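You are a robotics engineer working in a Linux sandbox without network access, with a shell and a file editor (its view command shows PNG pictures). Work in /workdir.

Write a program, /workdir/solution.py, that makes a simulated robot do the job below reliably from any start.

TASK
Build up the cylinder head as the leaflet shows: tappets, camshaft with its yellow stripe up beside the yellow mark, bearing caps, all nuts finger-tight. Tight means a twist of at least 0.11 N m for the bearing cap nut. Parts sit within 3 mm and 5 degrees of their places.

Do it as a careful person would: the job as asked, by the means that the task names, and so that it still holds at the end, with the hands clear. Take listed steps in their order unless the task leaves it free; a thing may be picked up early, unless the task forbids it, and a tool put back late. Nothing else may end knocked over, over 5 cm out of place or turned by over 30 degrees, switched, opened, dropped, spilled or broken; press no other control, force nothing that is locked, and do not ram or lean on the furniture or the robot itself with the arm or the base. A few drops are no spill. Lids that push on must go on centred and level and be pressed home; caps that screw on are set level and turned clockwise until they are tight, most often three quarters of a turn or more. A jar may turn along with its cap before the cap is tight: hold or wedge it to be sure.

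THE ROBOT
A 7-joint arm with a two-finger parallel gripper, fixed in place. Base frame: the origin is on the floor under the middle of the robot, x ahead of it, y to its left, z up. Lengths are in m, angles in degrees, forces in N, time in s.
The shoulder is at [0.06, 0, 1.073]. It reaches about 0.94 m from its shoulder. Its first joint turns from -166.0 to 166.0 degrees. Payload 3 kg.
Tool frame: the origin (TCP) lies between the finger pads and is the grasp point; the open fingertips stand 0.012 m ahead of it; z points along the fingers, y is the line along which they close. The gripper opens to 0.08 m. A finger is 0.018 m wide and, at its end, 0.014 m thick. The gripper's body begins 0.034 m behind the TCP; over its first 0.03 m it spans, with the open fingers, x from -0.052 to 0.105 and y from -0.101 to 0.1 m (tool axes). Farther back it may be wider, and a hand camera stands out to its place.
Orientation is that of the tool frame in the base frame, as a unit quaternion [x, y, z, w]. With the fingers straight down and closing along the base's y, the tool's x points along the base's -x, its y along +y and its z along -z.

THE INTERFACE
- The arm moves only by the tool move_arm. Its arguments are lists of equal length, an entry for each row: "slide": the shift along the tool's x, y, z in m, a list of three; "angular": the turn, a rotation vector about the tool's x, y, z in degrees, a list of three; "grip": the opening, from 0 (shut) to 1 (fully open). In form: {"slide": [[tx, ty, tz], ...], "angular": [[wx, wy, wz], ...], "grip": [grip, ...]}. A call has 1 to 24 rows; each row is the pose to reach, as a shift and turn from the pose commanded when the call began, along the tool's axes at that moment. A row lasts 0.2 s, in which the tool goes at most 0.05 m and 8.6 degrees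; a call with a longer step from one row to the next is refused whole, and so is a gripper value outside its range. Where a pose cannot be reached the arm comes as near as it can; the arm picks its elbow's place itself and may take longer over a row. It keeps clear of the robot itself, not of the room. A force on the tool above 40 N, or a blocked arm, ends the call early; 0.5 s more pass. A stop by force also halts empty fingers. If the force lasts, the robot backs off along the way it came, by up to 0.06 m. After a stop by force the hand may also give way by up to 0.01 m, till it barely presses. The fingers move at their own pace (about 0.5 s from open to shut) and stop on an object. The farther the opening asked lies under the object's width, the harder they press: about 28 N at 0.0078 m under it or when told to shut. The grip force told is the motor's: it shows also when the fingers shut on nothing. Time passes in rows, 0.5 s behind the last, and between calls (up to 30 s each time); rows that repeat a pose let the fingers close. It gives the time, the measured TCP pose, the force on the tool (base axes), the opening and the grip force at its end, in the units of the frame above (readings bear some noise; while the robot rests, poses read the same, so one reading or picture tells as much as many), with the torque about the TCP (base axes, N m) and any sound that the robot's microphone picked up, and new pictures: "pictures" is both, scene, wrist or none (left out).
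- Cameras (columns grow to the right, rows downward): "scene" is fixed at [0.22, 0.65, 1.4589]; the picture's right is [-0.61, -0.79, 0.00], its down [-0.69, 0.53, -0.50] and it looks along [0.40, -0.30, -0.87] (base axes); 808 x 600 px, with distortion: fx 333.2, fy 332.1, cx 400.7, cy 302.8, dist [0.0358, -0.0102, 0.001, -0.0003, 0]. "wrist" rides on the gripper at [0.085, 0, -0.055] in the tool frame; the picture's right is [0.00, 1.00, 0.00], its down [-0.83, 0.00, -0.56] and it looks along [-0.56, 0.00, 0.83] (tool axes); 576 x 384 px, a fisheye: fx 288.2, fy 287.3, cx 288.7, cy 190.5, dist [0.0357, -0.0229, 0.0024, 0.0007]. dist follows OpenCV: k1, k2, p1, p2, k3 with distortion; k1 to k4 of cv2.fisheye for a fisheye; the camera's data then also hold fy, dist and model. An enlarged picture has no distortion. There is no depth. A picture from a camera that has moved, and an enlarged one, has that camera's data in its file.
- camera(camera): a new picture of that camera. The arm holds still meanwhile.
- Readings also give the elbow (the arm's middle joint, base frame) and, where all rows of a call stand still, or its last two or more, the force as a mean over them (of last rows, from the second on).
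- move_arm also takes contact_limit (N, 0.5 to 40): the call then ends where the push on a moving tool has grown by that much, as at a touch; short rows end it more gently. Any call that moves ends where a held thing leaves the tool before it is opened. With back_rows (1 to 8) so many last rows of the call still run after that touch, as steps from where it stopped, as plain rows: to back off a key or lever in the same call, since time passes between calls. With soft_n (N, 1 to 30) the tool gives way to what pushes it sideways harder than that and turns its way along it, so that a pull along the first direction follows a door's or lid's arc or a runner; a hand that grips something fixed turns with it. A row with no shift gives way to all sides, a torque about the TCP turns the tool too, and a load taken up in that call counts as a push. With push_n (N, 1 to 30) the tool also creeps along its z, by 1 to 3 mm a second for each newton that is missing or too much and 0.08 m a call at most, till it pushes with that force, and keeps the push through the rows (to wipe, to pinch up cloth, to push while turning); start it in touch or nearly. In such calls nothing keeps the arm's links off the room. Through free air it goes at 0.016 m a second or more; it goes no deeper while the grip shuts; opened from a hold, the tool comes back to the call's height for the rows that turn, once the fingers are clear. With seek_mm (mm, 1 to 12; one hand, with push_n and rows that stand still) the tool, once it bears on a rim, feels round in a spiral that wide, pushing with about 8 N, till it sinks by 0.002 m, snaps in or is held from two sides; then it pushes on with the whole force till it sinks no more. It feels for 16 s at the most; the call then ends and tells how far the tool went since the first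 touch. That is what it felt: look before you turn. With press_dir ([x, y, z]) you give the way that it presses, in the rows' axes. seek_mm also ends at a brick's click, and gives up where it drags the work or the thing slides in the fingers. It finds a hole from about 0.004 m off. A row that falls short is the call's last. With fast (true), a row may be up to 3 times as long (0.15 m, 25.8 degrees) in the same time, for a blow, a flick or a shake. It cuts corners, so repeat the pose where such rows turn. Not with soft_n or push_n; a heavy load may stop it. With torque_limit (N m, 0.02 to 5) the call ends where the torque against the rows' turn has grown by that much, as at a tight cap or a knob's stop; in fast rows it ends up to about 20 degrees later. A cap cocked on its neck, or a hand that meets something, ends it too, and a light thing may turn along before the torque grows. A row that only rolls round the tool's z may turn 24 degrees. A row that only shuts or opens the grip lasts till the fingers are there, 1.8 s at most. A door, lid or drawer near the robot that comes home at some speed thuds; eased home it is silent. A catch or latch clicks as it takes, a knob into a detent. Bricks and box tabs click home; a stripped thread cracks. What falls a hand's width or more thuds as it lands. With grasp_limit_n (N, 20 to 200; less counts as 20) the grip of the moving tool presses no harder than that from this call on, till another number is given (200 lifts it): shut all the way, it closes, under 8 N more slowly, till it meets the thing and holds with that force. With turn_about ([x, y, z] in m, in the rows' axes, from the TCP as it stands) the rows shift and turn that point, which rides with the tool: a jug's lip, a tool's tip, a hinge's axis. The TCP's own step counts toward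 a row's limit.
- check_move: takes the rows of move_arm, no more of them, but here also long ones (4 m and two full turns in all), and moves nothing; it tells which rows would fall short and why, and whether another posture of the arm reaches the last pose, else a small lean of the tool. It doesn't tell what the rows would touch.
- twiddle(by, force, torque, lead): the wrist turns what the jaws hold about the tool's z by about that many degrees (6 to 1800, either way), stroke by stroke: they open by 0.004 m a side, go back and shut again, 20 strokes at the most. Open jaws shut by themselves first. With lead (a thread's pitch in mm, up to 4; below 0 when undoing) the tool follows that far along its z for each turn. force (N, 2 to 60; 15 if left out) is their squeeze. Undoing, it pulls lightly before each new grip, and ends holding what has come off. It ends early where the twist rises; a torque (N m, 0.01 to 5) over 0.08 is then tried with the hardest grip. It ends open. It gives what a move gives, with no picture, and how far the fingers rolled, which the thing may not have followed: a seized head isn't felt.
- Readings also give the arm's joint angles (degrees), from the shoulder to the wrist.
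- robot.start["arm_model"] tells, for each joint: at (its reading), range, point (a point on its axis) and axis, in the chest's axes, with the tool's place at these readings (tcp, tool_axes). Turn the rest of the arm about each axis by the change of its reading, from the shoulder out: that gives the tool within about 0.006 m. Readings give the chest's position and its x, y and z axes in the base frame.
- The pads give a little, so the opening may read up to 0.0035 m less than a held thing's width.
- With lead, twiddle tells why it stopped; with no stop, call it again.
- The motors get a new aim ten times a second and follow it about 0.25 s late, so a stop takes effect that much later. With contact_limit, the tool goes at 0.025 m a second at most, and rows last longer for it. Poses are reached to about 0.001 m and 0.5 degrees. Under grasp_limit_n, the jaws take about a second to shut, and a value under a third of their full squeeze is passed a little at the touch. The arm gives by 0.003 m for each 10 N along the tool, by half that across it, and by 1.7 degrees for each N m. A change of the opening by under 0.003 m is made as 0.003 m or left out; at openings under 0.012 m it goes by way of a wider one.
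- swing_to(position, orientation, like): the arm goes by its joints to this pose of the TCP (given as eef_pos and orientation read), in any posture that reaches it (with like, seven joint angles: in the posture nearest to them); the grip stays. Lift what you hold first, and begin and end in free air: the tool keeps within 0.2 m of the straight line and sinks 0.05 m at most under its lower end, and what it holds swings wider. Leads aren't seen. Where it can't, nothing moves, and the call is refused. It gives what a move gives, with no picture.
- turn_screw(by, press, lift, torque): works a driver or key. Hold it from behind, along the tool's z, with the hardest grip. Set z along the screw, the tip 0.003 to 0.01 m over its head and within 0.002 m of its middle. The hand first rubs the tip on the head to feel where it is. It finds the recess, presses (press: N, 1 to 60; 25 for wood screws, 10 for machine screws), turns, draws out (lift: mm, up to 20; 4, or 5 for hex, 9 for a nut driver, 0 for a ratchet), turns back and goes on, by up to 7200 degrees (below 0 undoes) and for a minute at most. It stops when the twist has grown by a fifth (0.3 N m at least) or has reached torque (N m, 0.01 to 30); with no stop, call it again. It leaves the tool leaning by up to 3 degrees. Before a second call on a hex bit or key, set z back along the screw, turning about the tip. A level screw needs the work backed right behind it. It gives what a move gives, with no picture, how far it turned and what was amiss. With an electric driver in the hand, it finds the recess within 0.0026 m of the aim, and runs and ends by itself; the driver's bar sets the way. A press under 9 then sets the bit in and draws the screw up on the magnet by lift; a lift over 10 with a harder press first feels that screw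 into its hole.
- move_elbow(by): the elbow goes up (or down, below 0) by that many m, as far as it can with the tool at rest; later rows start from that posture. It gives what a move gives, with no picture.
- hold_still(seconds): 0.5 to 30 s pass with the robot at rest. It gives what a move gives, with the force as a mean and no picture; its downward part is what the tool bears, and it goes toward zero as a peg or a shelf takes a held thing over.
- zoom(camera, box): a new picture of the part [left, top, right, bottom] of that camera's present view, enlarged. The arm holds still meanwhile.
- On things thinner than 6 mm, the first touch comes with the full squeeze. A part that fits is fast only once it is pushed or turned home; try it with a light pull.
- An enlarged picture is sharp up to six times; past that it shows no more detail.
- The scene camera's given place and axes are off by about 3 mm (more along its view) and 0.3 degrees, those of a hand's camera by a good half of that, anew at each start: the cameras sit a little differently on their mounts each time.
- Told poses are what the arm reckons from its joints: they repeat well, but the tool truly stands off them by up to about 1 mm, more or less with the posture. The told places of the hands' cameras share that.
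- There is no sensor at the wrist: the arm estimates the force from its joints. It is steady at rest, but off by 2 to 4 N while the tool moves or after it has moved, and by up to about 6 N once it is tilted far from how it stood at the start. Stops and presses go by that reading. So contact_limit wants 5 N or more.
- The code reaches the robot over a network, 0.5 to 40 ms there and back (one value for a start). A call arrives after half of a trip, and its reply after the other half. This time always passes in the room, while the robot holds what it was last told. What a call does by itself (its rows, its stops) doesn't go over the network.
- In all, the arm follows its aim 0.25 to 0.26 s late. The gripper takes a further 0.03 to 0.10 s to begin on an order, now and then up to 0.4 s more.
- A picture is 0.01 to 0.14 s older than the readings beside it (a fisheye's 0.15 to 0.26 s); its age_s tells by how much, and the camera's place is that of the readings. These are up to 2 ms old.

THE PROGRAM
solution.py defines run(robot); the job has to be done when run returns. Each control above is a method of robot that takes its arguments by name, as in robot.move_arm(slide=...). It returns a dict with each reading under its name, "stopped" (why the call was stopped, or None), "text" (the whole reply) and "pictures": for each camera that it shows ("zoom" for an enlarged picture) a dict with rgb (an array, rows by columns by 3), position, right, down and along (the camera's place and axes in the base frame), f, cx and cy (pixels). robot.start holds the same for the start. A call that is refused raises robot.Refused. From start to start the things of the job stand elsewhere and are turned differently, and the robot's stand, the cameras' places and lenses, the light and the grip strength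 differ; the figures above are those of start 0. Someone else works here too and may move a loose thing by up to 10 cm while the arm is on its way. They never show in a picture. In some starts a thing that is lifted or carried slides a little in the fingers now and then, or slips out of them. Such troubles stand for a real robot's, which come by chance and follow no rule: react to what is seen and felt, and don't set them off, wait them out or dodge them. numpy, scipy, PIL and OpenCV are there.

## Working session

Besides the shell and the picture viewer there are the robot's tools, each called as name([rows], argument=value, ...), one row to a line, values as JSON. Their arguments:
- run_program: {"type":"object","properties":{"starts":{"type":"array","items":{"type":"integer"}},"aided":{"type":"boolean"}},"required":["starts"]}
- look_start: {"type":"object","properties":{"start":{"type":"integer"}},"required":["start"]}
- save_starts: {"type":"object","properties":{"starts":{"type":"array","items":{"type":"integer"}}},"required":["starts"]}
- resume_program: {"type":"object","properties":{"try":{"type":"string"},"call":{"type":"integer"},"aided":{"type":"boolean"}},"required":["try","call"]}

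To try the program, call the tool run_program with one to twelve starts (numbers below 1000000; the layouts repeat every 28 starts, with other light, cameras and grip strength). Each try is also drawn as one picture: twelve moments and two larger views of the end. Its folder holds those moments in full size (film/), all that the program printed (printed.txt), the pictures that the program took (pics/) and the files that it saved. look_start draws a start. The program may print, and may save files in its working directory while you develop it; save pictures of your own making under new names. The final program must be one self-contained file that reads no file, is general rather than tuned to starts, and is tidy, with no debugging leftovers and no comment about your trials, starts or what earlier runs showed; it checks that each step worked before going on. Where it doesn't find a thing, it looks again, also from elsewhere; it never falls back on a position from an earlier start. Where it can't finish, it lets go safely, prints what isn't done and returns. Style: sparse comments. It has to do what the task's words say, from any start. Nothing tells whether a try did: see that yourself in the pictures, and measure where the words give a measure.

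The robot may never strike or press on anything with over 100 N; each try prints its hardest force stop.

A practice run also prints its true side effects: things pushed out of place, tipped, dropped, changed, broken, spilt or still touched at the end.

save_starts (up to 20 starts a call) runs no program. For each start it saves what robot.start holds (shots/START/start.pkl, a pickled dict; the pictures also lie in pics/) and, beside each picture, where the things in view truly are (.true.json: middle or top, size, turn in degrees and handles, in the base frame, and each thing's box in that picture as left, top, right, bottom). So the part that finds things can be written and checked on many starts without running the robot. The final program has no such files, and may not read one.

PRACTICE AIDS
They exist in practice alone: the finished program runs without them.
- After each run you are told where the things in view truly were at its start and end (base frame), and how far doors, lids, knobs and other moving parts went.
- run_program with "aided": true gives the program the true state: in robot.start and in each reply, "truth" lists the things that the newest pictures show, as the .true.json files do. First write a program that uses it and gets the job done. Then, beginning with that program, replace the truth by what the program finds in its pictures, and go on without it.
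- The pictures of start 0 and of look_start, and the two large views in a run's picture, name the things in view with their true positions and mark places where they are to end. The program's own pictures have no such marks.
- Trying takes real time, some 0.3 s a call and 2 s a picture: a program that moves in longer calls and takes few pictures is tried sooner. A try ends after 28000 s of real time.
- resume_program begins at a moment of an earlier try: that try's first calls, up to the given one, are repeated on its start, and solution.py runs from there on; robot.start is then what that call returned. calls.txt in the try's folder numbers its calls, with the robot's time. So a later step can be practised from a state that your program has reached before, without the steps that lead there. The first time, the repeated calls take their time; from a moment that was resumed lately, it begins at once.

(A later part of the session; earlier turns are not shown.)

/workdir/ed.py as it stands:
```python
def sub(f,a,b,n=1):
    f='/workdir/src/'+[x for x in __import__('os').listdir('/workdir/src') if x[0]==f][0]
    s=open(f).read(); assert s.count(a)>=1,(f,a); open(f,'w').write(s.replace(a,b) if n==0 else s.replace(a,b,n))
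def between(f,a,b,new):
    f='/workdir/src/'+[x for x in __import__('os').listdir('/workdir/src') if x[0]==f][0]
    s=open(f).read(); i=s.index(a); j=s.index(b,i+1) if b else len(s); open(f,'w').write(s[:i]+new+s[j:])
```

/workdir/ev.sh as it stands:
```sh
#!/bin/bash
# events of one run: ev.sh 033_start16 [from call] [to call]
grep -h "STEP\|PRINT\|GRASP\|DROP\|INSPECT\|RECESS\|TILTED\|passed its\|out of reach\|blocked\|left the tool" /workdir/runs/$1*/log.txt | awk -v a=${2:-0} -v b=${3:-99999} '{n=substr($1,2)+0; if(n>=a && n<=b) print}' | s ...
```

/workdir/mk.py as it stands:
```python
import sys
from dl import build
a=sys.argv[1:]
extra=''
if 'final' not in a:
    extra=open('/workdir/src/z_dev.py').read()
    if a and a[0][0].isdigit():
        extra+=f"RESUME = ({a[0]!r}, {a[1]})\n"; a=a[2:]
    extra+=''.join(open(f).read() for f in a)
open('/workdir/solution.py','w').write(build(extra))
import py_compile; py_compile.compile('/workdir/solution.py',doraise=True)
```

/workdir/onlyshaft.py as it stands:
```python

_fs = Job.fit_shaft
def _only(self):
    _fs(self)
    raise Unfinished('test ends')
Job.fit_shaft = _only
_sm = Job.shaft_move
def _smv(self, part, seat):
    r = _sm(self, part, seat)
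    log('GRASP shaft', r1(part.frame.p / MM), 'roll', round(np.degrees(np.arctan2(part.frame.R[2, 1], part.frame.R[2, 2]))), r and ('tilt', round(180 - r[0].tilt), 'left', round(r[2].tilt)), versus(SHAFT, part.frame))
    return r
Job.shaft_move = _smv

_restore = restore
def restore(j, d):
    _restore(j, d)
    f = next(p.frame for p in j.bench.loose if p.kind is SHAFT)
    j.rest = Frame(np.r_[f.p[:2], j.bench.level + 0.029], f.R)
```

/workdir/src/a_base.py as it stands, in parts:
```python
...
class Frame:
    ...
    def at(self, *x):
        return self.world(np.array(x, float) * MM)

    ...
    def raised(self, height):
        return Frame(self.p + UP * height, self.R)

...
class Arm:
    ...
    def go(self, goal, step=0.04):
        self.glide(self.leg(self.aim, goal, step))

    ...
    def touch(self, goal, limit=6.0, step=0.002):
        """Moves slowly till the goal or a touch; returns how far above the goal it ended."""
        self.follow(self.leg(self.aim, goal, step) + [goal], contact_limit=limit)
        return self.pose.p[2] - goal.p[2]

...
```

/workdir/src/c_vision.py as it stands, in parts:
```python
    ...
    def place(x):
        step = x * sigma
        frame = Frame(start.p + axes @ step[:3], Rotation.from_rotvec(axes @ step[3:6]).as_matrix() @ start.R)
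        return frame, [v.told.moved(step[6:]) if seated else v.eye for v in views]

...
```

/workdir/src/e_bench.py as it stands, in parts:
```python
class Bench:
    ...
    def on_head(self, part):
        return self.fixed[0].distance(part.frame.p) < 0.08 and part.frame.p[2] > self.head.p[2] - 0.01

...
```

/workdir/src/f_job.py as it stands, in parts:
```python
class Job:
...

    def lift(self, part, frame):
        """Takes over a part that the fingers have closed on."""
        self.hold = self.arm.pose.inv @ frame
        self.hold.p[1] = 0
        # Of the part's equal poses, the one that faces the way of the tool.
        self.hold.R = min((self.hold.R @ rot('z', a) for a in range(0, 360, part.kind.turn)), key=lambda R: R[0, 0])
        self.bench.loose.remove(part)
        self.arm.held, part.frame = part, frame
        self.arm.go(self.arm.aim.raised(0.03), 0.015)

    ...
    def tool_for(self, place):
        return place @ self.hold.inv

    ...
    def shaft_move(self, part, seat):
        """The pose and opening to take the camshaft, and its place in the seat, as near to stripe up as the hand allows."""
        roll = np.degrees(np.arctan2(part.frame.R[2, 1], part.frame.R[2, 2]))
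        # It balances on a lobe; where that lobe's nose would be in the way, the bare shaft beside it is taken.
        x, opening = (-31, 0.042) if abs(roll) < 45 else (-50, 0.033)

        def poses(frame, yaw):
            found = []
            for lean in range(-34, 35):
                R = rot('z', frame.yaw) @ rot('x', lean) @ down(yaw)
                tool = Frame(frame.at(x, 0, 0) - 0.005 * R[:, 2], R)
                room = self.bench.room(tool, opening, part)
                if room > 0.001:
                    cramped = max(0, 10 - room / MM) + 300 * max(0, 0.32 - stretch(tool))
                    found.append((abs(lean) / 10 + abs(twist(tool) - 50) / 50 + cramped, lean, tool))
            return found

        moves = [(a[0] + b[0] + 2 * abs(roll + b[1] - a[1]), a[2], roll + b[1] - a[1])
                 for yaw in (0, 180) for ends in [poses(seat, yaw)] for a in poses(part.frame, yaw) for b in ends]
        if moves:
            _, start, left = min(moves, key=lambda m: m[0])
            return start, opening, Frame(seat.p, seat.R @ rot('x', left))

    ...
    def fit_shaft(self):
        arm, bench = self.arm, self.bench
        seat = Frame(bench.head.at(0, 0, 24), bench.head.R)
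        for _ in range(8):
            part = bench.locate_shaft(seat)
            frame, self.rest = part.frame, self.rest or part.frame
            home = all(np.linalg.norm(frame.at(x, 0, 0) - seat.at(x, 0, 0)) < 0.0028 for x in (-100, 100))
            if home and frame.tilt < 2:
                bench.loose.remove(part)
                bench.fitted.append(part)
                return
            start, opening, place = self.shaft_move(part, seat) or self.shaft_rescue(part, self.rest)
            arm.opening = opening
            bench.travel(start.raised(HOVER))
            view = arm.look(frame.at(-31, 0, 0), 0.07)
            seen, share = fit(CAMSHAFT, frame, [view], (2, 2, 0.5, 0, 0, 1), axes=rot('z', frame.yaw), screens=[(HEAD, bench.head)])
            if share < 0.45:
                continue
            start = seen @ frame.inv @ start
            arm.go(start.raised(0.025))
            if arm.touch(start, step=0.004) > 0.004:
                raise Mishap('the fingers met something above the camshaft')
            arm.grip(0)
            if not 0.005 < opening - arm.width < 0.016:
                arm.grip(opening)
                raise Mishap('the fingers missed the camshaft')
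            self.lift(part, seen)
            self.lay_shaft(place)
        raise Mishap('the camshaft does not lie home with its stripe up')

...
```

```bash
cd /workdir && sed -n '/def shaft_move/,/def check_shaft_hold/p' src_v4/f_job.py; ./ev.sh 049 0 9999 170; ./ev.sh 048 0 9999 170 | head -40; ls runs | tail -12
```

```text
    def shaft_move(self, part, seat):
        """Tool poses to take the camshaft and to lay it in, rolled as near to stripe up as they allow."""
        def poses(frame, yaw):
            found = []
            for lean in np.arange(-34, 34.1, 1):
                R = rot('z', frame.yaw) @ rot('x', lean) @ down(yaw)
                tool = Frame(frame.at(-31, 0, 0) - 0.005 * R[:, 2], R)
                room = self.bench.room(tool, 0.042, part)
                if room > 0.001:
                    cramped = max(0, 10 - room / MM) + 300 * max(0, 0.32 - stretch(tool))
                    found.append((abs(lean) / 10 + abs(twist(tool) - 50) / 50 + cramped, lean, tool))
            return found

        roll = np.degrees(np.arctan2(part.frame.R[2, 1], part.frame.R[2, 2]))
        moves = [(a[0] + b[0] + 2 * abs(roll + b[1] - a[1]), a[2], b[2])
                 for yaw in (0, 180) for ends in [poses(seat, yaw)] for a in poses(part.frame, yaw) for b in ends]
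        if not moves:
            raise Unfinished('the camshaft lies where the hand cannot take it')
        return min(moves, key=lambda m: m[0])[1:]

    def fit_shaft(self):
        arm, bench = self.arm, self.bench
        seat = Frame(bench.head.at(0, 0, 24), bench.head.R)
        for _ in range(8):
            part = next((p for p in bench.loose if p.kind is SHAFT), None)
            frame = part and bench.measure_shaft(part.frame)
            if not frame:
                arm.opening = 0.08
                bench.views = bench.sweep([azimuth(bench.head.p) + a for a in range(-54, 55, 27)])
                bench.find_shaft()
                continue
            part.frame = frame
            home = all(np.linalg.norm(frame.at(x, 0, 0) - seat.at(x, 0, 0)) < 0.0028 for x in (-100, 100))
            if home and frame.tilt < 2:
                bench.loose.remove(part)
                bench.fitted.append(part)
                return
            start, end = self.shaft_move(part, seat)
            arm.opening = 0.042
            bench.travel(start.raised(HOVER))
            view = arm.look(frame.at(-31, 0, 0), 0.07)
            seen, share = fit(CAMSHAFT, frame, [view], (2, 2, 0.5, 0, 0, 1), axes=rot('z', frame.yaw), screens=[(HEAD, bench.head)])
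            if share < 0.45:
                continue
            start = seen @ frame.inv @ start
            arm.go(start.raised(0.025))
            if arm.touch(start, step=0.004) > 0.004:
                raise Mishap('the fingers met something above the camshaft')
            arm.grip(0)
            if not 0.027 < arm.width < 0.039:
                arm.grip(0.05)
                raise Mishap('the fingers missed the camshaft')
            self.lift(part, seen)
            place = Frame(seat.p, (end @ self.hold).R)
            place.R = seat.R @ rot('x', np.degrees(np.arctan2(place.R[2, 1], place.R[2, 2])))
            self.lay_shaft(place)
        raise Mishap('the camshaft does not lie home with its stripe up')

    def lay_shaft(self, place):
        arm, part = self.arm, self.arm.held
        if apart(place.p, (arm.pose @ self.hold).p) > 0.004:
            self.bench.travel(self.tool_for(place).raised(HOVER))
        self.check_shaft_hold()
        arm.go(self.tool_for(place).raised(0.018))
        arm.go(self.tool_for(place).raised(0.016))
        arm.touch(self.tool_for(place).raised(-0.004), 8)
        arm.release(0.042)
        part.frame = place
        self.bench.loose.append(part)
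        arm.go(arm.aim.raised(HOVER), 0.02)

    def check_shaft_hold(self):
[235] TILTED camshaft [0.482, 0.091, 0.756] -64.0 119
[235] STEP 6 camshaft () call 235
[253] GRASP shaft [488.9, 77.2, 758.8] roll 179 ('tilt', 12, 'left', 138) err [-0.1, 0.6, 1.9] yaw -0.1 tt 119
[261] TILTED camshaft [0.724, 0.123, 0.891] -105.0 70
[262]   mv 3  [0.7377, 0.1557, 0.8875] F [3.1, 1.1, -4.5] Mz -0.5 w 0.0224 23.2 j [4, 64, 13, 44, -2, 100, -73] elb 1.14 STOP stopped in row 3: the force on the tool pass
[262] PRINT camshaft: the arm was stopped on its way
[265] TILTED camshaft [0.484, 0.09, 0.793] -60.0 94
[272] TILTED camshaft [0.297, 0.35, 0.018] 117.0 19
[288] PRINT camshaft: the camshaft is not to be seen
[291] INSPECT [0.719, 0.116] [] missing [0, 0, 0, 0]
[310] PRINT camshaft: the camshaft is not to be seen
[313] INSPECT [0.718, 0.117] [] missing [0, 0, 0, 0]
[329] PRINT camshaft: the camshaft is not to be seen
[332] INSPECT [0.719, 0.117] [] missing [0, 0, 0, 0]
[348] PRINT camshaft: the camshaft is not to be seen
[351] INSPECT [0.719, 0.118] [] missing [0, 0, 0, 0]
[367] PRINT camshaft: the camshaft is not to be seen
[370] INSPECT [0.717, 0.117] [] missing [0, 0, 0, 0]
[370] PRINT Stopped: camshaft failed repeatedly. Not done: camshaft, cap 1, cap 2, cap 3, nut 1, nut 2, nut 3, nut 4, nut 5, nut 6, going round the nuts.
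[235] TILTED camshaft [0.482, 0.091, 0.756] -64.0 119
[235] STEP 6 camshaft () call 235
[253] GRASP shaft [489.1, 77.0, 757.1] roll 179 ('tilt', 1, 'left', 162) err [0.1, 0.4, 0.1] yaw -0.1 tt 119
[261] TILTED camshaft [0.729, 0.116, 0.888] -90.0 127
[268] TILTED camshaft [0.732, 0.115, 0.85] -90.0 126
[270] GRASP shaft [732.4, 99.2, 850.1] roll 179 ('tilt', 25, 'left', 130) err [0.4, 0.2, -0.1] yaw -0.0 tt 126
[277] TILTED camshaft [0.734, 0.115, 0.882] -90.0 127
[284] TILTED camshaft [0.731, 0.116, 0.853] -91.0 91
[286] GRASP shaft [731.0, 100.5, 854.6] roll 82 ('tilt', 32, 'left', 26) err [0.2, 0.5, 1.0] yaw 0.2 tt 91
[293] TILTED camshaft [0.735, 0.116, 0.882] -90.0 130
[296]   mv 12 {'contact_limit': 8} [0.7409, 0.1303, 0.8783] F [1.4, 0.4, 10.7] Mz -0.05 w 0.0 18.4 j [-5, 58, 26, 59, -15, 89, -72] elb 1.18 STOP stopped in row 4: the he
[296] PRINT camshaft: a camshaft slipped out of the fingers
[299] INSPECT [0.741, 0.13] [] missing [0, 0, 0, 0]
[400] PRINT camshaft: the camshaft does not lie home with its stripe up
[403] INSPECT [0.356, 0.521] [] missing [0, 0, 0, 0]
[519] PRINT camshaft: the camshaft does not lie home with its stripe up
[524] INSPECT [0.356, 0.521] [] missing [0, 0, 0, 0]
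[630] PRINT camshaft: the camshaft does not lie home with its stripe up
[635] INSPECT [0.356, 0.522] [] missing [0, 0, 0, 0]
[745] PRINT camshaft: the camshaft does not lie home with its stripe up
[748] INSPECT [0.356, 0.522] [] missing [0, 0, 0, 0]
[860] PRINT camshaft: the camshaft does not lie home with its stripe up
[863] INSPECT [0.356, 0.522] [] missing [0, 0, 0, 0]
[863] PRINT Stopped: camshaft failed repeatedly. Not done: camshaft, cap 1, cap 2, cap 3, nut 1, nut 2, nut 3, nut 4, nut 5, nut 6, going round the nuts.
041_start82
041_start86
041_start91
041_start97
042_start65
043_start82
044_start82
045_start82
046_start91
047_start91
048_start82
049_start82
```

```bash
cd /workdir && cp -r src src_v5 && cat > e1.py <<'EOF'
from ed import *
sub('f','''        # It balances on a lobe; where that lobe's nose would be in the way, the bare shaft beside it is taken.
        x, opening = (-31, 0.042) if abs(roll) < 45 else (-50, 0.033)
''','''        # It balances on a lobe. If the nose lies sideways it is held deeper, or just rolled in the head by the bare shaft.
        x, rise, opening = -31, 0.005, 0.042
        if abs(roll) > 50:
            x, rise, opening = (-50, 0.005, 0.033) if self.bench.on_head(part) else (-31, 0.005 * (abs(roll) < 80), 0.05)
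''')
sub('f','tool = Frame(frame.at(x, 0, 0) - 0.005 * R[:, 2], R)','tool = Frame(frame.at(x, 0, 0) - rise * R[:, 2], R)')
sub('f','if not 0.005 < opening - arm.width < 0.016:','if not 0.005 < opening - arm.width < 0.024:')
sub('f','''            self.lift(part, seen)
''','''            self.lift(part, seen, 0.03 if arm.width > 0.024 else 0.006)
''')
sub('f','def lift(self, part, frame):','def lift(self, part, frame, height=0.03):')
sub('f','self.arm.go(self.arm.aim.raised(0.03), 0.015)','self.arm.go(self.arm.aim.raised(height), 0.015)')
sub('f','''        arm.go(self.tool_for(place).raised(0.018))
        arm.go(self.tool_for(place).raised(0.016))
''','''        above = min(0.016, (arm.pose @ self.hold).p[2] - place.p[2])
        arm.go(self.tool_for(place).raised(above + 0.002))
        arm.go(self.tool_for(place).raised(above))
''')
EOF
python3 e1.py && python3 mk.py 041_start82 234 onlyshaft.py
```

```text
(no output)
```

resume_program(try="041_start82", call=234, aided=true)

```text
start 82: the program ran to its end; ended at 618 s after 130 calls; force stops 0; side effects: ch cam rest on the floor; picture: runs/050_start82/film.png
truly, at the start (base frame, m): large silver tappet middle [0.603, 0.51, 0.757], turned -105.0 degrees; small black tappet middle [0.585, 0.44, 0.757], turned -105.0 degrees; large silver tappet middle [0.651, 0.423, 0.757], turned -105.0 degrees; small black tappet middle [0.669, 0.493, 0.757], turned -105.0 degrees; large silver tappet middle [0.735, 0.476, 0.757], turned -105.0 degrees; small black tappet middle [0.717, 0.406, 0.757], turned -105.0 degrees; camshaft middle [0.546, 0.138, 0.769], turned -78.0 degrees; bearing cap middle [0.849, -0.213, 0.754], turned -94.0 degrees; bearing cap middle [0.843, -0.266, 0.754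], turned -99.0 degrees; bearing cap middle [0.838, -0.32, 0.754], turned -95.0 degrees; bearing cap nut middle [0.769, -0.205, 0.749], turned -96.0 degrees; bearing cap nut middle [0.72, -0.2, 0.749], turned -87.0 degrees; bearing cap nut middle [0.764, -0.258, 0.749], turned -79.0 degrees; bearing cap nut middle [0.714, -0.253, 0.749], turned -70.0 degrees; bearing cap nut middle [0.758, -0.312, 0.749], turned -62.0 degrees; bearing cap nut middle [0.709, -0.307, 0.749], turned -53.0 degrees
truly, at the end (base frame, m): large silver tappet middle [0.732, 0.229, 0.82], turned -145.0 degrees; small black tappet middle [0.732, 0.171, 0.82], turned -146.0 degrees; large silver tappet middle [0.732, 0.029, 0.82], turned -118.0 degrees; large silver tappet middle [0.732, 0.129, 0.82], turned -131.0 degrees; camshaft middle [0.732, 0.115, 0.848], turned -90.0 degrees; bearing cap middle [0.849, -0.213, 0.754], turned -94.0 degrees; bearing cap middle [0.843, -0.266, 0.754], turned -99.0 degrees; bearing cap middle [0.838, -0.32, 0.754], turned -95.0 degrees; bearing cap nut middle [0.769, -0.205, 0.749], turned -96.0 degrees; bearing cap nut middle [0.72, -0.2, 0.749], turned -87.0 degrees; bearing cap nut middle [0.764, -0.258, 0.749], turned -79.0 degrees; bearing cap nut middle [0.714, -0.253, 0.749], turned -70.0 degrees; bearing cap nut middle [0.758, -0.312, 0.749], turned -62.0 degrees; bearing cap nut middle [0.709, -0.307, 0.749], turned -53.0 degrees; tappet tray middle [0.66, 0.458, 0.746], turned -105.0 degrees; cylinder head leaflet middle [1.029, 0.12, 0.873], turned -95.0 degrees
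camshaft: the fingers met something above the camshaft
camshaft: the fingers met something above the camshaft
camshaft: the fingers met something above the camshaft
camshaft: the fingers met something above the camshaft
Stopped: test ends. Not done: camshaft, bearing cap 1, bearing cap 2, bearing cap 3, nut 1, nut 2, nut 3, nut 4, nut 5, nut 6, going round the nuts.
real 154 cpu 12 loose 9 fitted 7
```

```bash
cd /workdir && ./ev.sh 050 0 9999 170; grep -A0 "STOP" runs/050_start82/log.txt | cut -c1-220 | head
```

```text
[235] TILTED camshaft [0.482, 0.091, 0.756] -64.0 119
[235] STEP 6 camshaft () call 235
[253] GRASP shaft [488.9, 77.0, 757.9] roll 179 ('tilt', 2, 'left', 161) err [-0.1, 0.4, 1.1] yaw -0.1 tt 119
[261] TILTED camshaft [0.73, 0.117, 0.889] -90.0 125
[268] TILTED camshaft [0.732, 0.113, 0.854] -90.0 126
[270] GRASP shaft [732.6, 96.9, 853.3] roll 179 ('tilt', 34, 'left', 116) err [0.6, -0.1, -0.0] yaw 0.1 tt 126
[274] PRINT camshaft: the fingers met something above the camshaft
[277] INSPECT [0.729, 0.147] [] missing [0, 0, 0, 0]
[281] GRASP shaft [732.4, 97.3, 853.9] roll 179 ('tilt', 34, 'left', 116) err [0.4, 0.3, 0.4] yaw -0.0 tt 126
[285] PRINT camshaft: the fingers met something above the camshaft
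[288] INSPECT [0.729, 0.148] [] missing [0, 0, 0, 0]
[292] GRASP shaft [732.8, 97.1, 853.2] roll 179 ('tilt', 34, 'left', 116) err [0.8, 0.1, -0.3] yaw 0.1 tt 130
[296] PRINT camshaft: the fingers met something above the camshaft
[299] INSPECT [0.729, 0.147] [] missing [0, 0, 0, 0]
[303] GRASP shaft [733.1, 97.0, 853.3] roll 179 ('tilt', 34, 'left', 116) err [1.0, -0.0, -0.1] yaw 0.1 tt 128
[310] TILTED camshaft [0.732, 0.113, 0.857] -90.0 132
[317] TILTED camshaft [0.733, 0.116, 0.853] -89.0 68
[319] GRASP shaft [734.1, 100.3, 854.0] roll 68 ('tilt', 34, 'left', 5) err [0.8, 0.3, 0.3] yaw -0.2 tt 68
[323] PRINT camshaft: the fingers met something above the camshaft
[326] INSPECT [0.73, 0.152] [] missing [0, 0, 0, 0]
[330] GRASP shaft [734.0, 100.2, 854.4] roll 68 ('tilt', 34, 'left', 5) err [0.7, 0.2, 0.7] yaw -0.2 tt 68
[337] TILTED camshaft [0.733, 0.116, 0.855] -90.0 67
[346] GRASP shaft [732.9, 100.0, 848.7] roll -2 ('tilt', 2, 'left', 0) err [0.8, -0.0, 0.7] yaw 0.2 tt 2
[362] PRINT Stopped: test ends. Not done: camshaft, cap 1, cap 2, cap 3, nut 1, nut 2, nut 3, nut 4, nut 5, nut 6, going round the nuts.
[264 469s]   mv 12 {'contact_limit': 8} [0.7335, 0.1286, 0.8608] F [1.3, 0.2, -6.5] Mz 0.21 w 0.0296 23.1 j [-3, 50, 19, 74, -12, 74, -74] elb 1.22 STOP stopped in row 6: the force on the tool changed by as much as was a
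--
[274 484s]   mv 8 {'contact_limit': 6.0} [0.7293, 0.147, 0.8789] F [-1.7, 1.2, -0.3] Mz -0.22 w 0.0328 0.4 j [12, 32, -5, 113, -57, 3, -25] elb 1.3 STOP stopped in row 3: the force on the tool changed by as much as was a
--
[285 500s]   mv 8 {'contact_limit': 6.0} [0.7288, 0.1477, 0.8756] F [-4.4, 2.1, 1.8] Mz -0.23 w 0.0328 0.0 j [14, 33, -7, 113, -54, 2, -26] elb 1.29 STOP stopped in row 5: the force on the tool changed by as much as was 
--
[296 516s]   mv 8 {'contact_limit': 6.0} [0.7289, 0.1474, 0.8741] F [-5.0, 1.9, 1.3] Mz -0.31 w 0.0328 1.0 j [16, 33, -9, 113, -53, 1, -28] elb 1.29 STOP stopped in row 6: the force on the tool changed by as much as was 
--
[313 541s]   mv 8 {'contact_limit': 8} [0.7349, 0.1509, 0.8564] F [1.4, 1.6, -0.2] Mz -0.19 w 0.0196 22.6 j [3, 69, 22, 40, -15, 102, -73] elb 1.12 STOP stopped in row 8: the force on the tool changed by as much as was a
--
```

View /workdir/runs/050_start82/film.png

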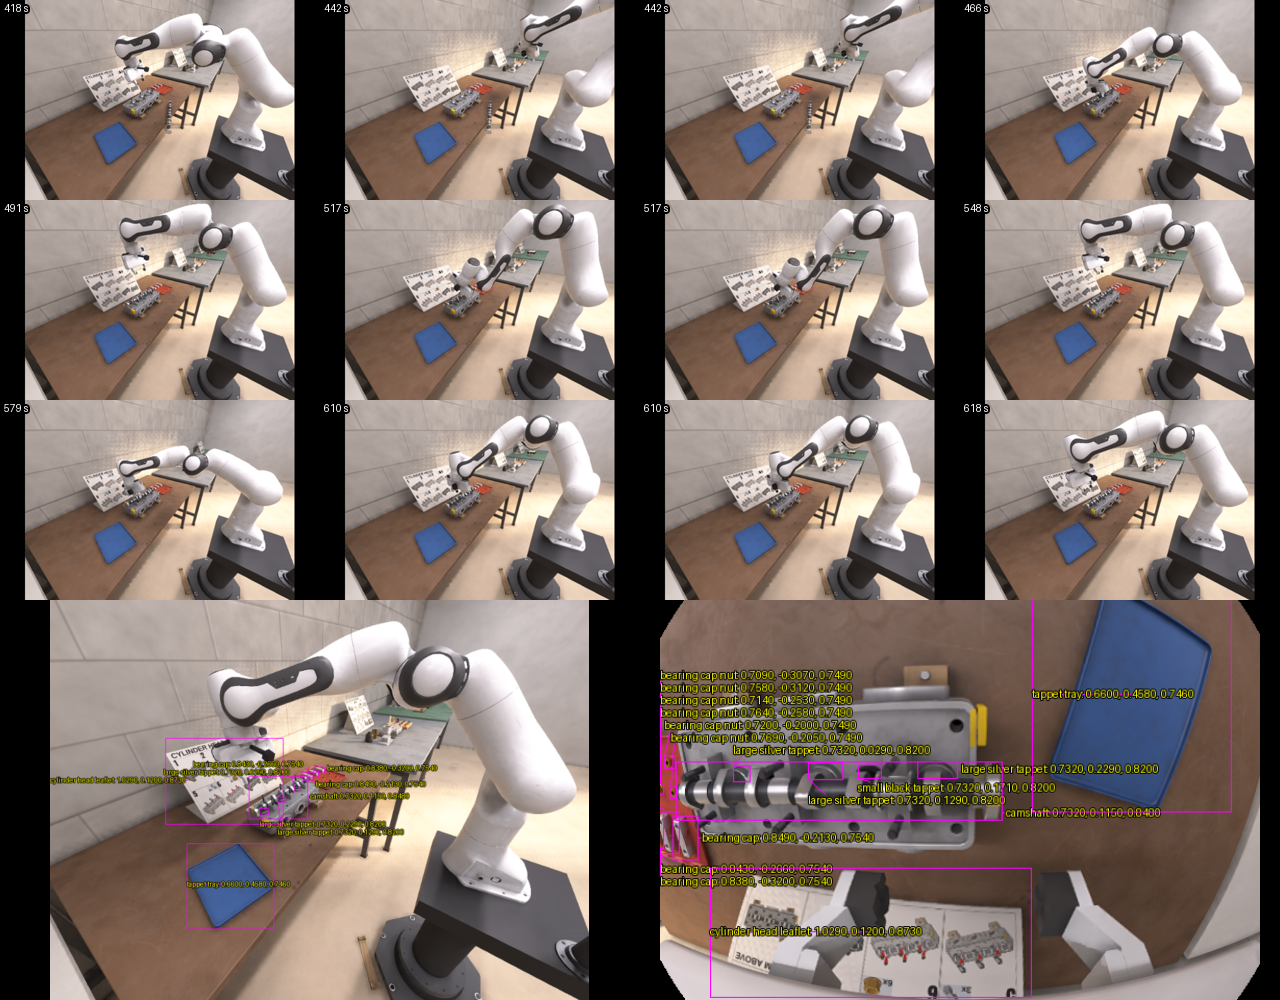

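```bash
cd /workdir && python3 - <<'EOF'
from ed import *
sub('f','if arm.touch(start, step=0.004) > 0.004:','if arm.touch(start, 10, 0.004) > 0.004:')
EOF
python3 mk.py 041_start82 234 onlyshaft.py
```

```text
(no output)
```

resume_program(try="041_start82", call=234, aided=true)

```text
start 82: the program ran to its end; ended at 553 s after 86 calls; force stops 0; side effects: ch cam rest on the floor; picture: runs/051_start82/film.png
truly, at the start (base frame, m): large silver tappet middle [0.603, 0.51, 0.757], turned -105.0 degrees; small black tappet middle [0.585, 0.44, 0.757], turned -105.0 degrees; large silver tappet middle [0.651, 0.423, 0.757], turned -105.0 degrees; small black tappet middle [0.669, 0.493, 0.757], turned -105.0 degrees; large silver tappet middle [0.735, 0.476, 0.757], turned -105.0 degrees; small black tappet middle [0.717, 0.406, 0.757], turned -105.0 degrees; camshaft middle [0.546, 0.138, 0.769], turned -78.0 degrees; bearing cap middle [0.849, -0.213, 0.754], turned -94.0 degrees; bearing cap middle [0.843, -0.266, 0.754], turned -99.0 degrees; bearing cap middle [0.838, -0.32, 0.754], turned -95.0 degrees; bearing cap nut middle [0.769, -0.205, 0.749], turned -96.0 degrees; bearing cap nut middle [0.72, -0.2, 0.749], turned -87.0 degrees; bearing cap nut middle [0.764, -0.258, 0.749], turned -79.0 degrees; bearing cap nut middle [0.714, -0.253, 0.749], turned -70.0 degrees; bearing cap nut middle [0.758, -0.312, 0.749], turned -62.0 degrees; bearing cap nut middle [0.709, -0.307, 0.749], turned -53.0 degrees
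truly, at the end (base frame, m): large silver tappet middle [0.732, 0.229, 0.82], turned -145.0 degrees; small black tappet middle [0.732, 0.171, 0.82], turned -146.0 degrees; large silver tappet middle [0.732, 0.029, 0.82], turned -118.0 degrees; large silver tappet middle [0.732, 0.129, 0.82], turned -129.0 degrees; camshaft middle [0.732, 0.116, 0.848], turned -90.0 degrees; bearing cap middle [0.849, -0.213, 0.754], turned -94.0 degrees; bearing cap middle [0.843, -0.266, 0.754], turned -99.0 degrees; bearing cap middle [0.838, -0.32, 0.754], turned -95.0 degrees; bearing cap nut middle [0.769, -0.205, 0.749], turned -96.0 degrees; bearing cap nut middle [0.72, -0.2, 0.749], turned -87.0 degrees; bearing cap nut middle [0.764, -0.258, 0.749], turned -79.0 degrees; bearing cap nut middle [0.714, -0.253, 0.749], turned -70.0 degrees; bearing cap nut middle [0.758, -0.312, 0.749], turned -62.0 degrees; bearing cap nut middle [0.709, -0.307, 0.749], turned -53.0 degrees; tappet tray middle [0.66, 0.458, 0.746], turned -105.0 degrees; cylinder head leaflet middle [1.029, 0.12, 0.873], turned -95.0 degrees
Stopped: test ends. Not done: camshaft, bearing cap 1, bearing cap 2, bearing cap 3, nut 1, nut 2, nut 3, nut 4, nut 5, nut 6, going round the nuts.
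real 106 cpu 8 loose 9 fitted 7
```

```bash
cd /workdir && ./ev.sh 051 0 9999 170; python3 mk.py 041_start65 232 onlyshaft.py
```

```text
[235] TILTED camshaft [0.482, 0.091, 0.756] -64.0 119
[235] STEP 6 camshaft () call 235
[253] GRASP shaft [489.0, 77.2, 758.4] roll 179 ('tilt', 3, 'left', 160) err [-0.0, 0.6, 1.6] yaw -0.0 tt 119
[261] TILTED camshaft [0.73, 0.117, 0.887] -90.0 125
[268] TILTED camshaft [0.732, 0.116, 0.85] -90.0 126
[270] GRASP shaft [732.9, 100.4, 850.2] roll 179 ('tilt', 32, 'left', 118) err [0.8, 0.4, -0.0] yaw 0.2 tt 126
[277] TILTED camshaft [0.732, 0.116, 0.853] -90.0 126
[284] TILTED camshaft [0.733, 0.116, 0.853] -89.0 65
[286] GRASP shaft [734.4, 100.4, 853.9] roll 65 ('tilt', 34, 'left', 2) err [1.1, 0.4, 0.1] yaw -0.2 tt 65
[293] TILTED camshaft [0.733, 0.116, 0.856] -90.0 65
[302] GRASP shaft [733.0, 100.2, 849.3] roll -3 ('tilt', 3, 'left', 0) err [1.0, 0.2, 1.2] yaw 0.0 tt 3
[318] PRINT Stopped: test ends. Not done: camshaft, cap 1, cap 2, cap 3, nut 1, nut 2, nut 3, nut 4, nut 5, nut 6, going round the nuts.
```

resume_program(try="041_start65", call=232, aided=true)

```text
start 65: the program ran to its end; ended at 501 s after 53 calls; force stops 0; side effects: none; picture: runs/052_start65/film.png
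truly, at the start (base frame, m): large silver tappet middle [0.131, 0.651, 0.757], turned -36.0 degrees; small black tappet middle [0.189, 0.609, 0.757], turned -36.0 degrees; large silver tappet middle [0.229, 0.664, 0.757], turned -36.0 degrees; small black tappet middle [0.171, 0.706, 0.757], turned -36.0 degrees; large silver tappet middle [0.211, 0.761, 0.757], turned -36.0 degrees; small black tappet middle [0.269, 0.719, 0.757], turned -36.0 degrees; camshaft middle [0.379, 0.392, 0.769], turned -35.0 degrees; bearing cap middle [0.691, 0.309, 0.754], turned -52.0 degrees; bearing cap middle [0.723, 0.266, 0.754], turned -57.0 degrees; bearing cap middle [0.755, 0.222, 0.754], turned -53.0 degrees; bearing cap nut middle [0.627, 0.261, 0.749], turned -54.0 degrees; bearing cap nut middle [0.586, 0.232, 0.749], turned -45.0 degrees; bearing cap nut middle [0.659, 0.218, 0.749], turned -37.0 degrees; bearing cap nut middle [0.618, 0.188, 0.749], turned -28.0 degrees; bearing cap nut middle [0.691, 0.175, 0.749], turned -20.0 degrees; bearing cap nut middle [0.651, 0.145, 0.749], turned -11.0 degrees
truly, at the end (base frame, m): large silver tappet middle [0.532, 0.503, 0.82], turned -170.0 degrees; small black tappet middle [0.432, 0.603, 0.82], turned -71.0 degrees; large silver tappet middle [0.391, 0.644, 0.82], turned -102.0 degrees; large silver tappet middle [0.462, 0.574, 0.82], turned -79.0 degrees; camshaft middle [0.471, 0.564, 0.848], turned -45.0 degrees; bearing cap middle [0.691, 0.309, 0.754], turned -52.0 degrees; bearing cap middle [0.723, 0.266, 0.754], turned -57.0 degrees; bearing cap middle [0.755, 0.222, 0.754], turned -53.0 degrees; bearing cap nut middle [0.627, 0.261, 0.749], turned -54.0 degrees; bearing cap nut middle [0.586, 0.232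, 0.749], turned -45.0 degrees; bearing cap nut middle [0.659, 0.218, 0.749], turned -37.0 degrees; bearing cap nut middle [0.618, 0.188, 0.749], turned -28.0 degrees; bearing cap nut middle [0.691, 0.175, 0.749], turned -20.0 degrees; bearing cap nut middle [0.651, 0.145, 0.749], turned -11.0 degrees; tappet tray middle [0.2, 0.685, 0.746], turned -36.0 degrees; cylinder head leaflet middle [0.609, 0.838, 0.873], turned -36.0 degrees
Stopped: test ends. Not done: camshaft, bearing cap 1, bearing cap 2, bearing cap 3, nut 1, nut 2, nut 3, nut 4, nut 5, nut 6, going round the nuts.
real 61 cpu 6 loose 9 fitted 7
```

```bash
cd /workdir && ./ev.sh 052 0 9999 170; python3 mk.py 041_start91 163 onlyshaft.py
```

```text
[233] TILTED camshaft [0.406, 0.44, 0.758] -39.0 11
[233] STEP 6 camshaft () call 233
[249] GRASP shaft [418.0, 430.3, 760.2] roll 11 None err [-0.5, 0.3, 2.4] yaw 0.3 tt 11
[257] TILTED camshaft [0.38, 0.396, 0.792] -36.0 9
[264] TILTED camshaft [0.38, 0.396, 0.769] -36.0 9
[266] GRASP shaft [393.5, 387.3, 770.6] roll 10 ('tilt', 10, 'left', 0) err [0.5, 0.6, 1.4] yaw 0.5 tt 9
[283] PRINT Stopped: test ends. Not done: camshaft, cap 1, cap 2, cap 3, nut 1, nut 2, nut 3, nut 4, nut 5, nut 6, going round the nuts.
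```

resume_program(try="041_start91", call=163, aided=true)

```text
start 91: the program ran to its end; ended at 454 s after 101 calls; force stops 0; side effects: none; picture: runs/053_start91/film.png
truly, at the start (base frame, m): large silver tappet middle [0.214, 0.724, 0.757], turned -73.0 degrees; small black tappet middle [0.235, 0.656, 0.757], turned -73.0 degrees; large silver tappet middle [0.3, 0.675, 0.757], turned -73.0 degrees; small black tappet middle [0.279, 0.744, 0.757], turned -73.0 degrees; large silver tappet middle [0.345, 0.763, 0.757], turned -73.0 degrees; small black tappet middle [0.365, 0.694, 0.757], turned -73.0 degrees; camshaft middle [0.443, 0.385, 0.769], turned -40.0 degrees; bearing cap middle [0.75, 0.29, 0.754], turned -49.0 degrees; bearing cap middle [0.784, 0.248, 0.754], turned -54.0 degrees; bearing cap middle [0.818, 0.206, 0.754], turned -50.0 degrees; bearing cap nut middle [0.688, 0.24, 0.749], turned -51.0 degrees; bearing cap nut middle [0.649, 0.208, 0.749], turned -42.0 degrees; bearing cap nut middle [0.722, 0.198, 0.749], turned -34.0 degrees; bearing cap nut middle [0.683, 0.166, 0.749], turned -25.0 degrees; bearing cap nut middle [0.756, 0.156, 0.749], turned -17.0 degrees; bearing cap nut middle [0.717, 0.124, 0.749], turned -8.0 degrees
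truly, at the end (base frame, m): large silver tappet middle [0.568, 0.538, 0.82], turned -107.0 degrees; small black tappet middle [0.538, 0.568, 0.82], turned -97.0 degrees; large silver tappet middle [0.497, 0.609, 0.82], turned -99.0 degrees; large silver tappet middle [0.639, 0.467, 0.82], turned -100.0 degrees; camshaft middle [0.578, 0.528, 0.848], turned -45.0 degrees; bearing cap middle [0.75, 0.29, 0.754], turned -49.0 degrees; bearing cap middle [0.784, 0.248, 0.754], turned -54.0 degrees; bearing cap middle [0.818, 0.206, 0.754], turned -50.0 degrees; bearing cap nut middle [0.688, 0.24, 0.749], turned -51.0 degrees; bearing cap nut middle [0.649, 0.208, 0.749], turned -42.0 degrees; bearing cap nut middle [0.722, 0.198, 0.749], turned -34.0 degrees; bearing cap nut middle [0.683, 0.166, 0.749], turned -25.0 degrees; bearing cap nut middle [0.756, 0.156, 0.749], turned -17.0 degrees; bearing cap nut middle [0.717, 0.124, 0.749], turned -8.0 degrees; tappet tray middle [0.29, 0.709, 0.746], turned -73.0 degrees; camshaft rest middle [0.454, 0.374, 0.754], turned -39.0 degrees
Stopped: test ends. Not done: camshaft, bearing cap 1, bearing cap 2, bearing cap 3, nut 1, nut 2, nut 3, nut 4, nut 5, nut 6, going round the nuts.
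real 120 cpu 9 loose 9 fitted 7
```

```bash
cd /workdir && ./ev.sh 053 0 9999 170
```

```text
[164] TILTED camshaft [0.491, 0.439, 0.758] -44.0 12
[164] STEP 6 camshaft () call 164
[180] GRASP shaft [503.8, 428.9, 759.1] roll -12 None err [1.2, 0.9, 1.4] yaw 0.2 tt 12
[188] TILTED camshaft [0.443, 0.383, 0.794] -39.0 10
[195] TILTED camshaft [0.444, 0.383, 0.769] -39.0 10
[197] GRASP shaft [457.0, 373.9, 769.2] roll -9 ('tilt', 2, 'left', 0) err [0.6, 1.1, 0.1] yaw -0.2 tt 10
[214] GRASP shaft [589.2, 517.2, 851.3] roll -6 ('tilt', 0, 'left', 1) err [-0.0, 0.5, 3.1] yaw -0.2 tt 1
[230] GRASP shaft [589.4, 517.6, 850.2] roll 3 ('tilt', 0, 'left', 0) err [0.1, 0.9, 2.1] yaw -0.1 tt 5
[246] GRASP shaft [589.5, 517.9, 849.9] roll 2 ('tilt', 1, 'left', 0) err [1.1, 1.2, 1.8] yaw 0.1 tt 2
[262] PRINT Stopped: test ends. Not done: camshaft, cap 1, cap 2, cap 3, nut 1, nut 2, nut 3, nut 4, nut 5, nut 6, going round the nuts.
```

```bash
cd /workdir && for d in runs/037_* runs/039_* runs/041_*; do echo "== $d $(awk '/STEP 6/{f=1} /STEP 7/{f=0} f' $d/log.txt | grep -c "contact_limit': 8")"; awk '/STEP 6/{f=1} /STEP 7/{f=0} f' $d/log.txt | grep "fit camshaft" | tail -1 | cut -c1-190; done 2>/dev/null | head -70; awk '/GRASP shaft/{n++} n>=2' runs/053_start91/log.txt | grep "fit camshaft\|GRASP" | cut -c1-200 | head -40
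```

```text
== runs/037_start27 2
[150 265s] fit camshaft [447.0, 446.4, 848.9] yaw -44.98 tilt 0.1 moved [0.3, -0.0, 0.3] [-0.0, 0.1, 0.0] share 0.54 
== runs/037_start31 1
[171 330s] fit camshaft [307.1, 516.9, 849.0] yaw -44.93 tilt 0.4 moved [0.1, 0.2, -0.7] [0.0, 0.3, -0.1] share 0.59 
== runs/037_start32 1
[165 299s] fit camshaft [448.5, 446.2, 848.3] yaw -44.83 tilt 0.1 moved [0.4, 0.3, -0.8] [0.0, 0.8, -0.1] share 0.54 
== runs/037_start39 1
[134 261s] fit camshaft [377.4, 446.6, 849.5] yaw -44.90 tilt 0.7 moved [0.4, 0.1, 0.0] [-0.0, 0.2, 0.0] share 0.56 
== runs/037_start44 1
[172 306s] fit camshaft [448.3, 587.5, 847.9] yaw -44.88 tilt 0.2 moved [0.5, 0.5, -1.0] [-0.0, 0.7, 0.2] share 0.54 
== runs/037_start45 1
[167 317s] fit camshaft [413.6, 552.2, 848.5] yaw -44.92 tilt 0.3 moved [0.6, 0.2, -0.4] [0.0, 0.6, 0.1] share 0.51 
== runs/037_start48 1
[139 256s] fit camshaft [377.9, 446.3, 849.2] yaw -44.74 tilt 0.4 moved [0.6, 0.2, 0.0] [-0.0, 0.5, -0.1] share 0.53 
== runs/037_start50 2
[165 305s] fit camshaft [448.5, 377.4, 850.1] yaw -44.72 tilt 0.8 moved [0.5, 0.3, 0.3] [0.0, 0.2, -0.2] share 0.52 
== runs/037_start52 2
[173 304s] fit camshaft [517.9, 517.7, 847.8] yaw -45.17 tilt 0.2 moved [0.3, 0.2, -0.8] [-0.0, 0.5, 0.0] share 0.55 
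== runs/037_start54 1
[146 257s] fit camshaft [732.7, 99.1, 849.3] yaw -90.13 tilt 1.1 moved [0.3, 0.1, -0.1] [0.0, 0.3, 0.0] share 0.57 
== runs/039_start16 1
[178 355s] fit camshaft [447.5, 588.2, 847.6] yaw -45.03 tilt 0.0 moved [0.4, 0.4, -1.0] [-0.0, 0.6, 0.2] share 0.53 
== runs/039_start17 1
[161 309s] fit camshaft [413.0, 552.8, 849.0] yaw -44.79 tilt 0.1 moved [0.5, 0.1, -0.4] [-0.0, 0.5, 0.1] share 0.52 
== runs/039_start22 1
[140 265s] fit camshaft [447.8, 376.4, 848.5] yaw -44.84 tilt 0.1 moved [0.2, 0.4, -0.4] [-0.0, 0.5, -0.2] share 0.57 
== runs/039_start24 3
[207 369s] fit camshaft [518.4, 516.8, 849.1] yaw -45.24 tilt 0.4 moved [0.3, 0.2, -0.3] [-0.0, 0.3, 0.0] share 0.51 
== runs/039_start26 1
[284 511s] fit camshaft [732.9, 99.0, 847.8] yaw -89.72 tilt 0.1 moved [0.2, 0.4, -0.9] [-0.0, 0.6, -0.1] share 0.55 
== runs/039_start3 1
[202 369s] fit camshaft [306.0, 517.7, 848.8] yaw -44.81 tilt 0.6 moved [0.5, 0.0, -0.4] [0.0, 0.4, 0.0] share 0.59 
== runs/039_start4 1
[172 309s] fit camshaft [448.2, 446.2, 847.9] yaw -44.85 tilt 0.5 moved [0.1, 0.2, -0.8] [0.0, 0.2, -0.2] share 0.57 
== runs/041_start57 1
[266 465s] fit camshaft [483.4, 481.9, 849.4] yaw -45.00 tilt 0.7 moved [0.3, 0.2, 0.0] [-0.0, 0.2, -0.1] share 0.55 err [0.1, 0.2, 1.2] yaw -0.0 true tilt 0
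== runs/041_start65 0
[246 444s] fit camshaft [418.4, 430.3, 759.8] yaw -38.58 tilt 0.4 moved [0.5, -0.0, 0.3] [-0.0, 0.5, -0.1] share 0.61 err [-0.1, 0.3, 1.9] yaw 0.4 true tilt 11
== runs/041_start82 0
[350 632s] fit camshaft [508.4, 88.5, 757.4] yaw -63.06 tilt 178.5 moved [-1.1, -0.3, 1.1] [-0.0, 0.0, 0.2] share 0.58 err [0.2, 0.8, 0.1] yaw -0.1 true tilt 125
== runs/041_start86 1
[276 480s] fit camshaft [731.4, -2.4, 849.5] yaw -90.28 tilt 0.4 moved [0.5, 0.0, 0.3] [-0.0, 0.2, -0.1] share 0.51 err [-0.5, -1.4, 1.4] yaw -0.3 true tilt 0
== runs/041_start91 0
[177 324s] fit camshaft [503.8, 428.7, 759.9] yaw -43.87 tilt 0.8 moved [0.1, 0.4, -1.6] [-0.0, 0.9, -0.1] share 0.59 err [1.3, 0.8, 2.1] yaw 0.1 true tilt 12
== runs/041_start97 0
[197 351s] GRASP shaft [457.0, 373.9, 769.2] roll -9 ('tilt', 2, 'left', 0) err [0.6, 1.1, 0.1] yaw -0.2 true tilt 10
[199 356s] fit camshaft [456.1, 374.3, 769.9] yaw -39.12 tilt 9.5 moved [-1.0, -0.3, 0.7] [0.0, 0.0, 0.1] share 0.66 err [-0.3, 1.4, 0.8] yaw -0.1 true tilt 10
[205 365s] fit camshaft [589.0, 518.6, 893.8] yaw -44.62 tilt 0.7 moved [-0.3, -0.4, 0.5] [0.0, -0.6, 0.2] share 0.7 err [-0.4, 1.9, 1.0] yaw 0.4 true tilt 1
[205 365s] fit camshaft [588.6, 519.0, 893.4] yaw -44.59 tilt 0.6 moved [-0.8, -0.4, -2.1] [0.0, -0.4, 0.2] share 0.7 err [-0.8, 2.3, 0.5] yaw 0.4 true tilt 1
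[212 376s] fit camshaft [589.0, 517.6, 850.6] yaw -45.16 tilt 0.9 moved [0.6, 0.2, 1.2] [-0.0, -0.9, -0.4] share 0.6 err [-0.3, 1.0, 2.4] yaw -0.2 true tilt 1
[212 376s] fit camshaft [589.1, 517.7, 850.5] yaw -45.14 tilt 0.9 moved [-0.8, -1.1, 1.1] [-0.0, -0.9, -0.4] share 0.6 err [-0.2, 1.0, 2.3] yaw -0.1 true tilt 1
[212 376s] fit camshaft [589.0, 517.7, 850.5] yaw -45.12 tilt 0.9 moved [-0.8, -1.1, 1.1] [0.0, -0.9, -1.4] share 0.61 err [-0.2, 1.0, 2.3] yaw -0.1 true tilt 1
[212 376s] fit camshaft [588.9, 517.6, 850.7] yaw -45.19 tilt 1.0 moved [0.6, 0.2, 1.3] [0.0, -1.0, 0.6] share 0.6 err [-0.3, 1.0, 2.4] yaw -0.2 true tilt 1
[214 379s] fit camshaft [589.2, 517.2, 851.3] yaw -45.16 tilt 0.8 moved [0.5, -0.2, 0.7] [-0.0, 0.1, -0.0] share 0.52 err [-0.0, 0.5, 3.1] yaw -0.2 true tilt 1
[214 379s] GRASP shaft [589.2, 517.2, 851.3] roll -6 ('tilt', 0, 'left', 1) err [-0.0, 0.5, 3.1] yaw -0.2 true tilt 1
[216 383s] fit camshaft [589.5, 517.9, 851.5] yaw -44.78 tilt 5.6 moved [-0.3, 0.7, 0.2] [0.0, -0.0, 0.4] share 0.57 err [0.2, 1.2, 3.2] yaw 0.2 true tilt 1
[221 389s] fit camshaft [589.2, 518.8, 880.1] yaw -44.66 tilt 5.5 moved [-0.8, -0.6, 1.3] [-0.0, -0.6, -0.0] share 0.75 err [-0.2, 2.0, 1.0] yaw 0.3 true tilt 0
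[221 389s] fit camshaft [588.9, 519.0, 879.8] yaw -44.79 tilt 5.5 moved [-1.1, -0.5, -1.4] [-0.0, -1.3, 0.1] share 0.71 err [-0.4, 2.3, 0.9] yaw 0.2 true tilt 0
[228 401s] fit camshaft [588.8, 517.6, 850.5] yaw -45.13 tilt 1.0 moved [0.5, 0.1, 1.1] [0.0, -1.0, -0.4] share 0.58 err [-0.5, 0.9, 2.2] yaw -0.1 true tilt 5
[228 401s] fit camshaft [588.9, 517.6, 850.4] yaw -45.09 tilt 1.0 moved [-0.9, -1.2, 1.0] [0.0, -1.0, -0.3] share 0.58 err [-0.4, 0.9, 2.1] yaw -0.1 true tilt 5
[228 401s] fit camshaft [588.9, 517.6, 850.3] yaw -45.07 tilt 0.9 moved [-0.9, -1.2, 0.9] [0.0, -0.9, -1.3] share 0.58 err [-0.4, 0.9, 2.0] yaw -0.1 true tilt 5
[228 401s] fit camshaft [588.8, 517.5, 850.5] yaw -45.14 tilt 1.0 moved [0.5, -0.0, 1.1] [-0.0, -1.0, 0.6] share 0.59 err [-0.5, 0.8, 2.2] yaw -0.1 true tilt 5
[230 403s] fit camshaft [589.4, 517.6, 850.2] yaw -45.07 tilt 0.4 moved [0.4, 0.5, -0.3] [-0.0, 0.6, 0.1] share 0.5 err [0.1, 0.9, 2.1] yaw -0.1 true tilt 5
[230 403s] GRASP shaft [589.4, 517.6, 850.2] roll 3 ('tilt', 0, 'left', 0) err [0.1, 0.9, 2.1] yaw -0.1 true tilt 5
[232 407s] fit camshaft [589.2, 518.2, 850.7] yaw -44.74 tilt 3.0 moved [-0.6, 0.3, 0.5] [0.0, -0.0, 0.3] share 0.63 err [-0.1, 1.4, 2.6] yaw 0.3 true tilt 5
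[237 414s] fit camshaft [589.5, 517.8, 879.1] yaw -44.64 tilt 2.8 moved [-0.2, -0.6, 0.5] [-0.0, -0.1, -0.1] share 0.79 err [0.1, 1.0, 2.0] yaw 0.4 true tilt 5
[237 414s] fit camshaft [589.4, 517.8, 879.0] yaw -44.66 tilt 2.8 moved [-0.3, -0.6, -2.4] [0.0, -0.3, -0.1] share 0.77 err [0.0, 1.1, 2.0] yaw 0.3 true tilt 5
[244 425s] fit camshaft [588.7, 517.7, 850.8] yaw -45.09 tilt 1.0 moved [0.3, 0.1, 1.4] [-0.0, -1.0, -0.3] share 0.6 err [0.4, 1.0, 2.5] yaw -0.1 true tilt 2
[244 425s] fit camshaft [588.7, 517.7, 850.8] yaw -45.09 tilt 1.0 moved [0.3, 0.1, 1.4] [-0.0, -1.0, -0.3] share 0.6 err [0.4, 1.0, 2.5] yaw -0.1 true tilt 2
[244 425s] fit camshaft [588.6, 517.6, 850.9] yaw -45.10 tilt 1.0 moved [0.3, 0.0, 1.5] [0.0, -1.0, 0.7] share 0.61 err [0.3, 1.0, 2.6] yaw -0.1 true tilt 2
[244 425s] fit camshaft [589.0, 518.2, 849.7] yaw -44.87 tilt 0.6 moved [0.2, -2.1, 0.3] [0.0, -0.6, -1.1] share 0.61 err [0.7, 1.5, 1.5] yaw 0.1 true tilt 2
[246 428s] fit camshaft [589.5, 517.9, 849.9] yaw -44.93 tilt 0.2 moved [0.5, 0.1, 0.2] [0.0, 0.4, -0.1] share 0.55 err [1.1, 1.2, 1.8] yaw 0.1 true tilt 2
[246 428s] GRASP shaft [589.5, 517.9, 849.9] roll 2 ('tilt', 1, 'left', 0) err [1.1, 1.2, 1.8] yaw 0.1 true tilt 2
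[248 432s] fit camshaft [588.7, 518.8, 850.1] yaw -44.66 tilt 2.0 moved [-1.2, 0.1, 0.2] [0.0, -0.0, 0.3] share 0.64 err [0.3, 2.1, 2.0] yaw 0.3 true tilt 2
[253 438s] fit camshaft [588.5, 519.9, 878.7] yaw -44.94 tilt 2.2 moved [-0.8, -0.4, 1.1] [-0.0, -0.5, 0.2] share 0.68 err [-0.8, 2.2, 0.9] yaw 0.1 true tilt 3
[253 438s] fit camshaft [588.4, 520.1, 878.5] yaw -44.93 tilt 2.2 moved [-1.0, -0.5, -1.8] [-0.0, -0.6, 0.2] share 0.66 err [-1.0, 2.4, 0.7] yaw 0.1 true tilt 3
[260 450s] fit camshaft [589.1, 517.6, 850.4] yaw -45.13 tilt 1.0 moved [0.7, 0.3, 1.0] [0.0, -1.0, -0.4] share 0.61 err [-0.2, 0.9, 2.2] yaw -0.1 true tilt 1
[260 450s] fit camshaft [589.1, 517.5, 850.4] yaw -45.13 tilt 1.0 moved [-0.7, -1.1, 1.0] [0.0, -1.0, -0.4] share 0.61 err [-0.2, 0.9, 2.1] yaw -0.1 true tilt 1
[260 450s] fit camshaft [589.1, 517.6, 850.4] yaw -45.12 tilt 1.0 moved [-0.7, -1.1, 1.0] [0.0, -1.0, -1.3] share 0.61 err [-0.2, 0.9, 2.1] yaw -0.1 true tilt 1
[260 450s] fit camshaft [592.0, 520.2, 851.5] yaw -43.52 tilt 1.3 moved [-0.5, -0.1, 2.1] [0.0, -1.3, -0.8] share 0.47 err [2.4, 3.2, 3.1] yaw 1.5 true tilt 1
[262 452s] fit camshaft [589.8, 517.6, 849.8] yaw -44.98 tilt 0.2 moved [0.4, 0.6, -0.6] [0.0, 0.8, 0.1] share 0.55 err [0.5, 0.9, 1.7] yaw 0.0 true tilt 1
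```

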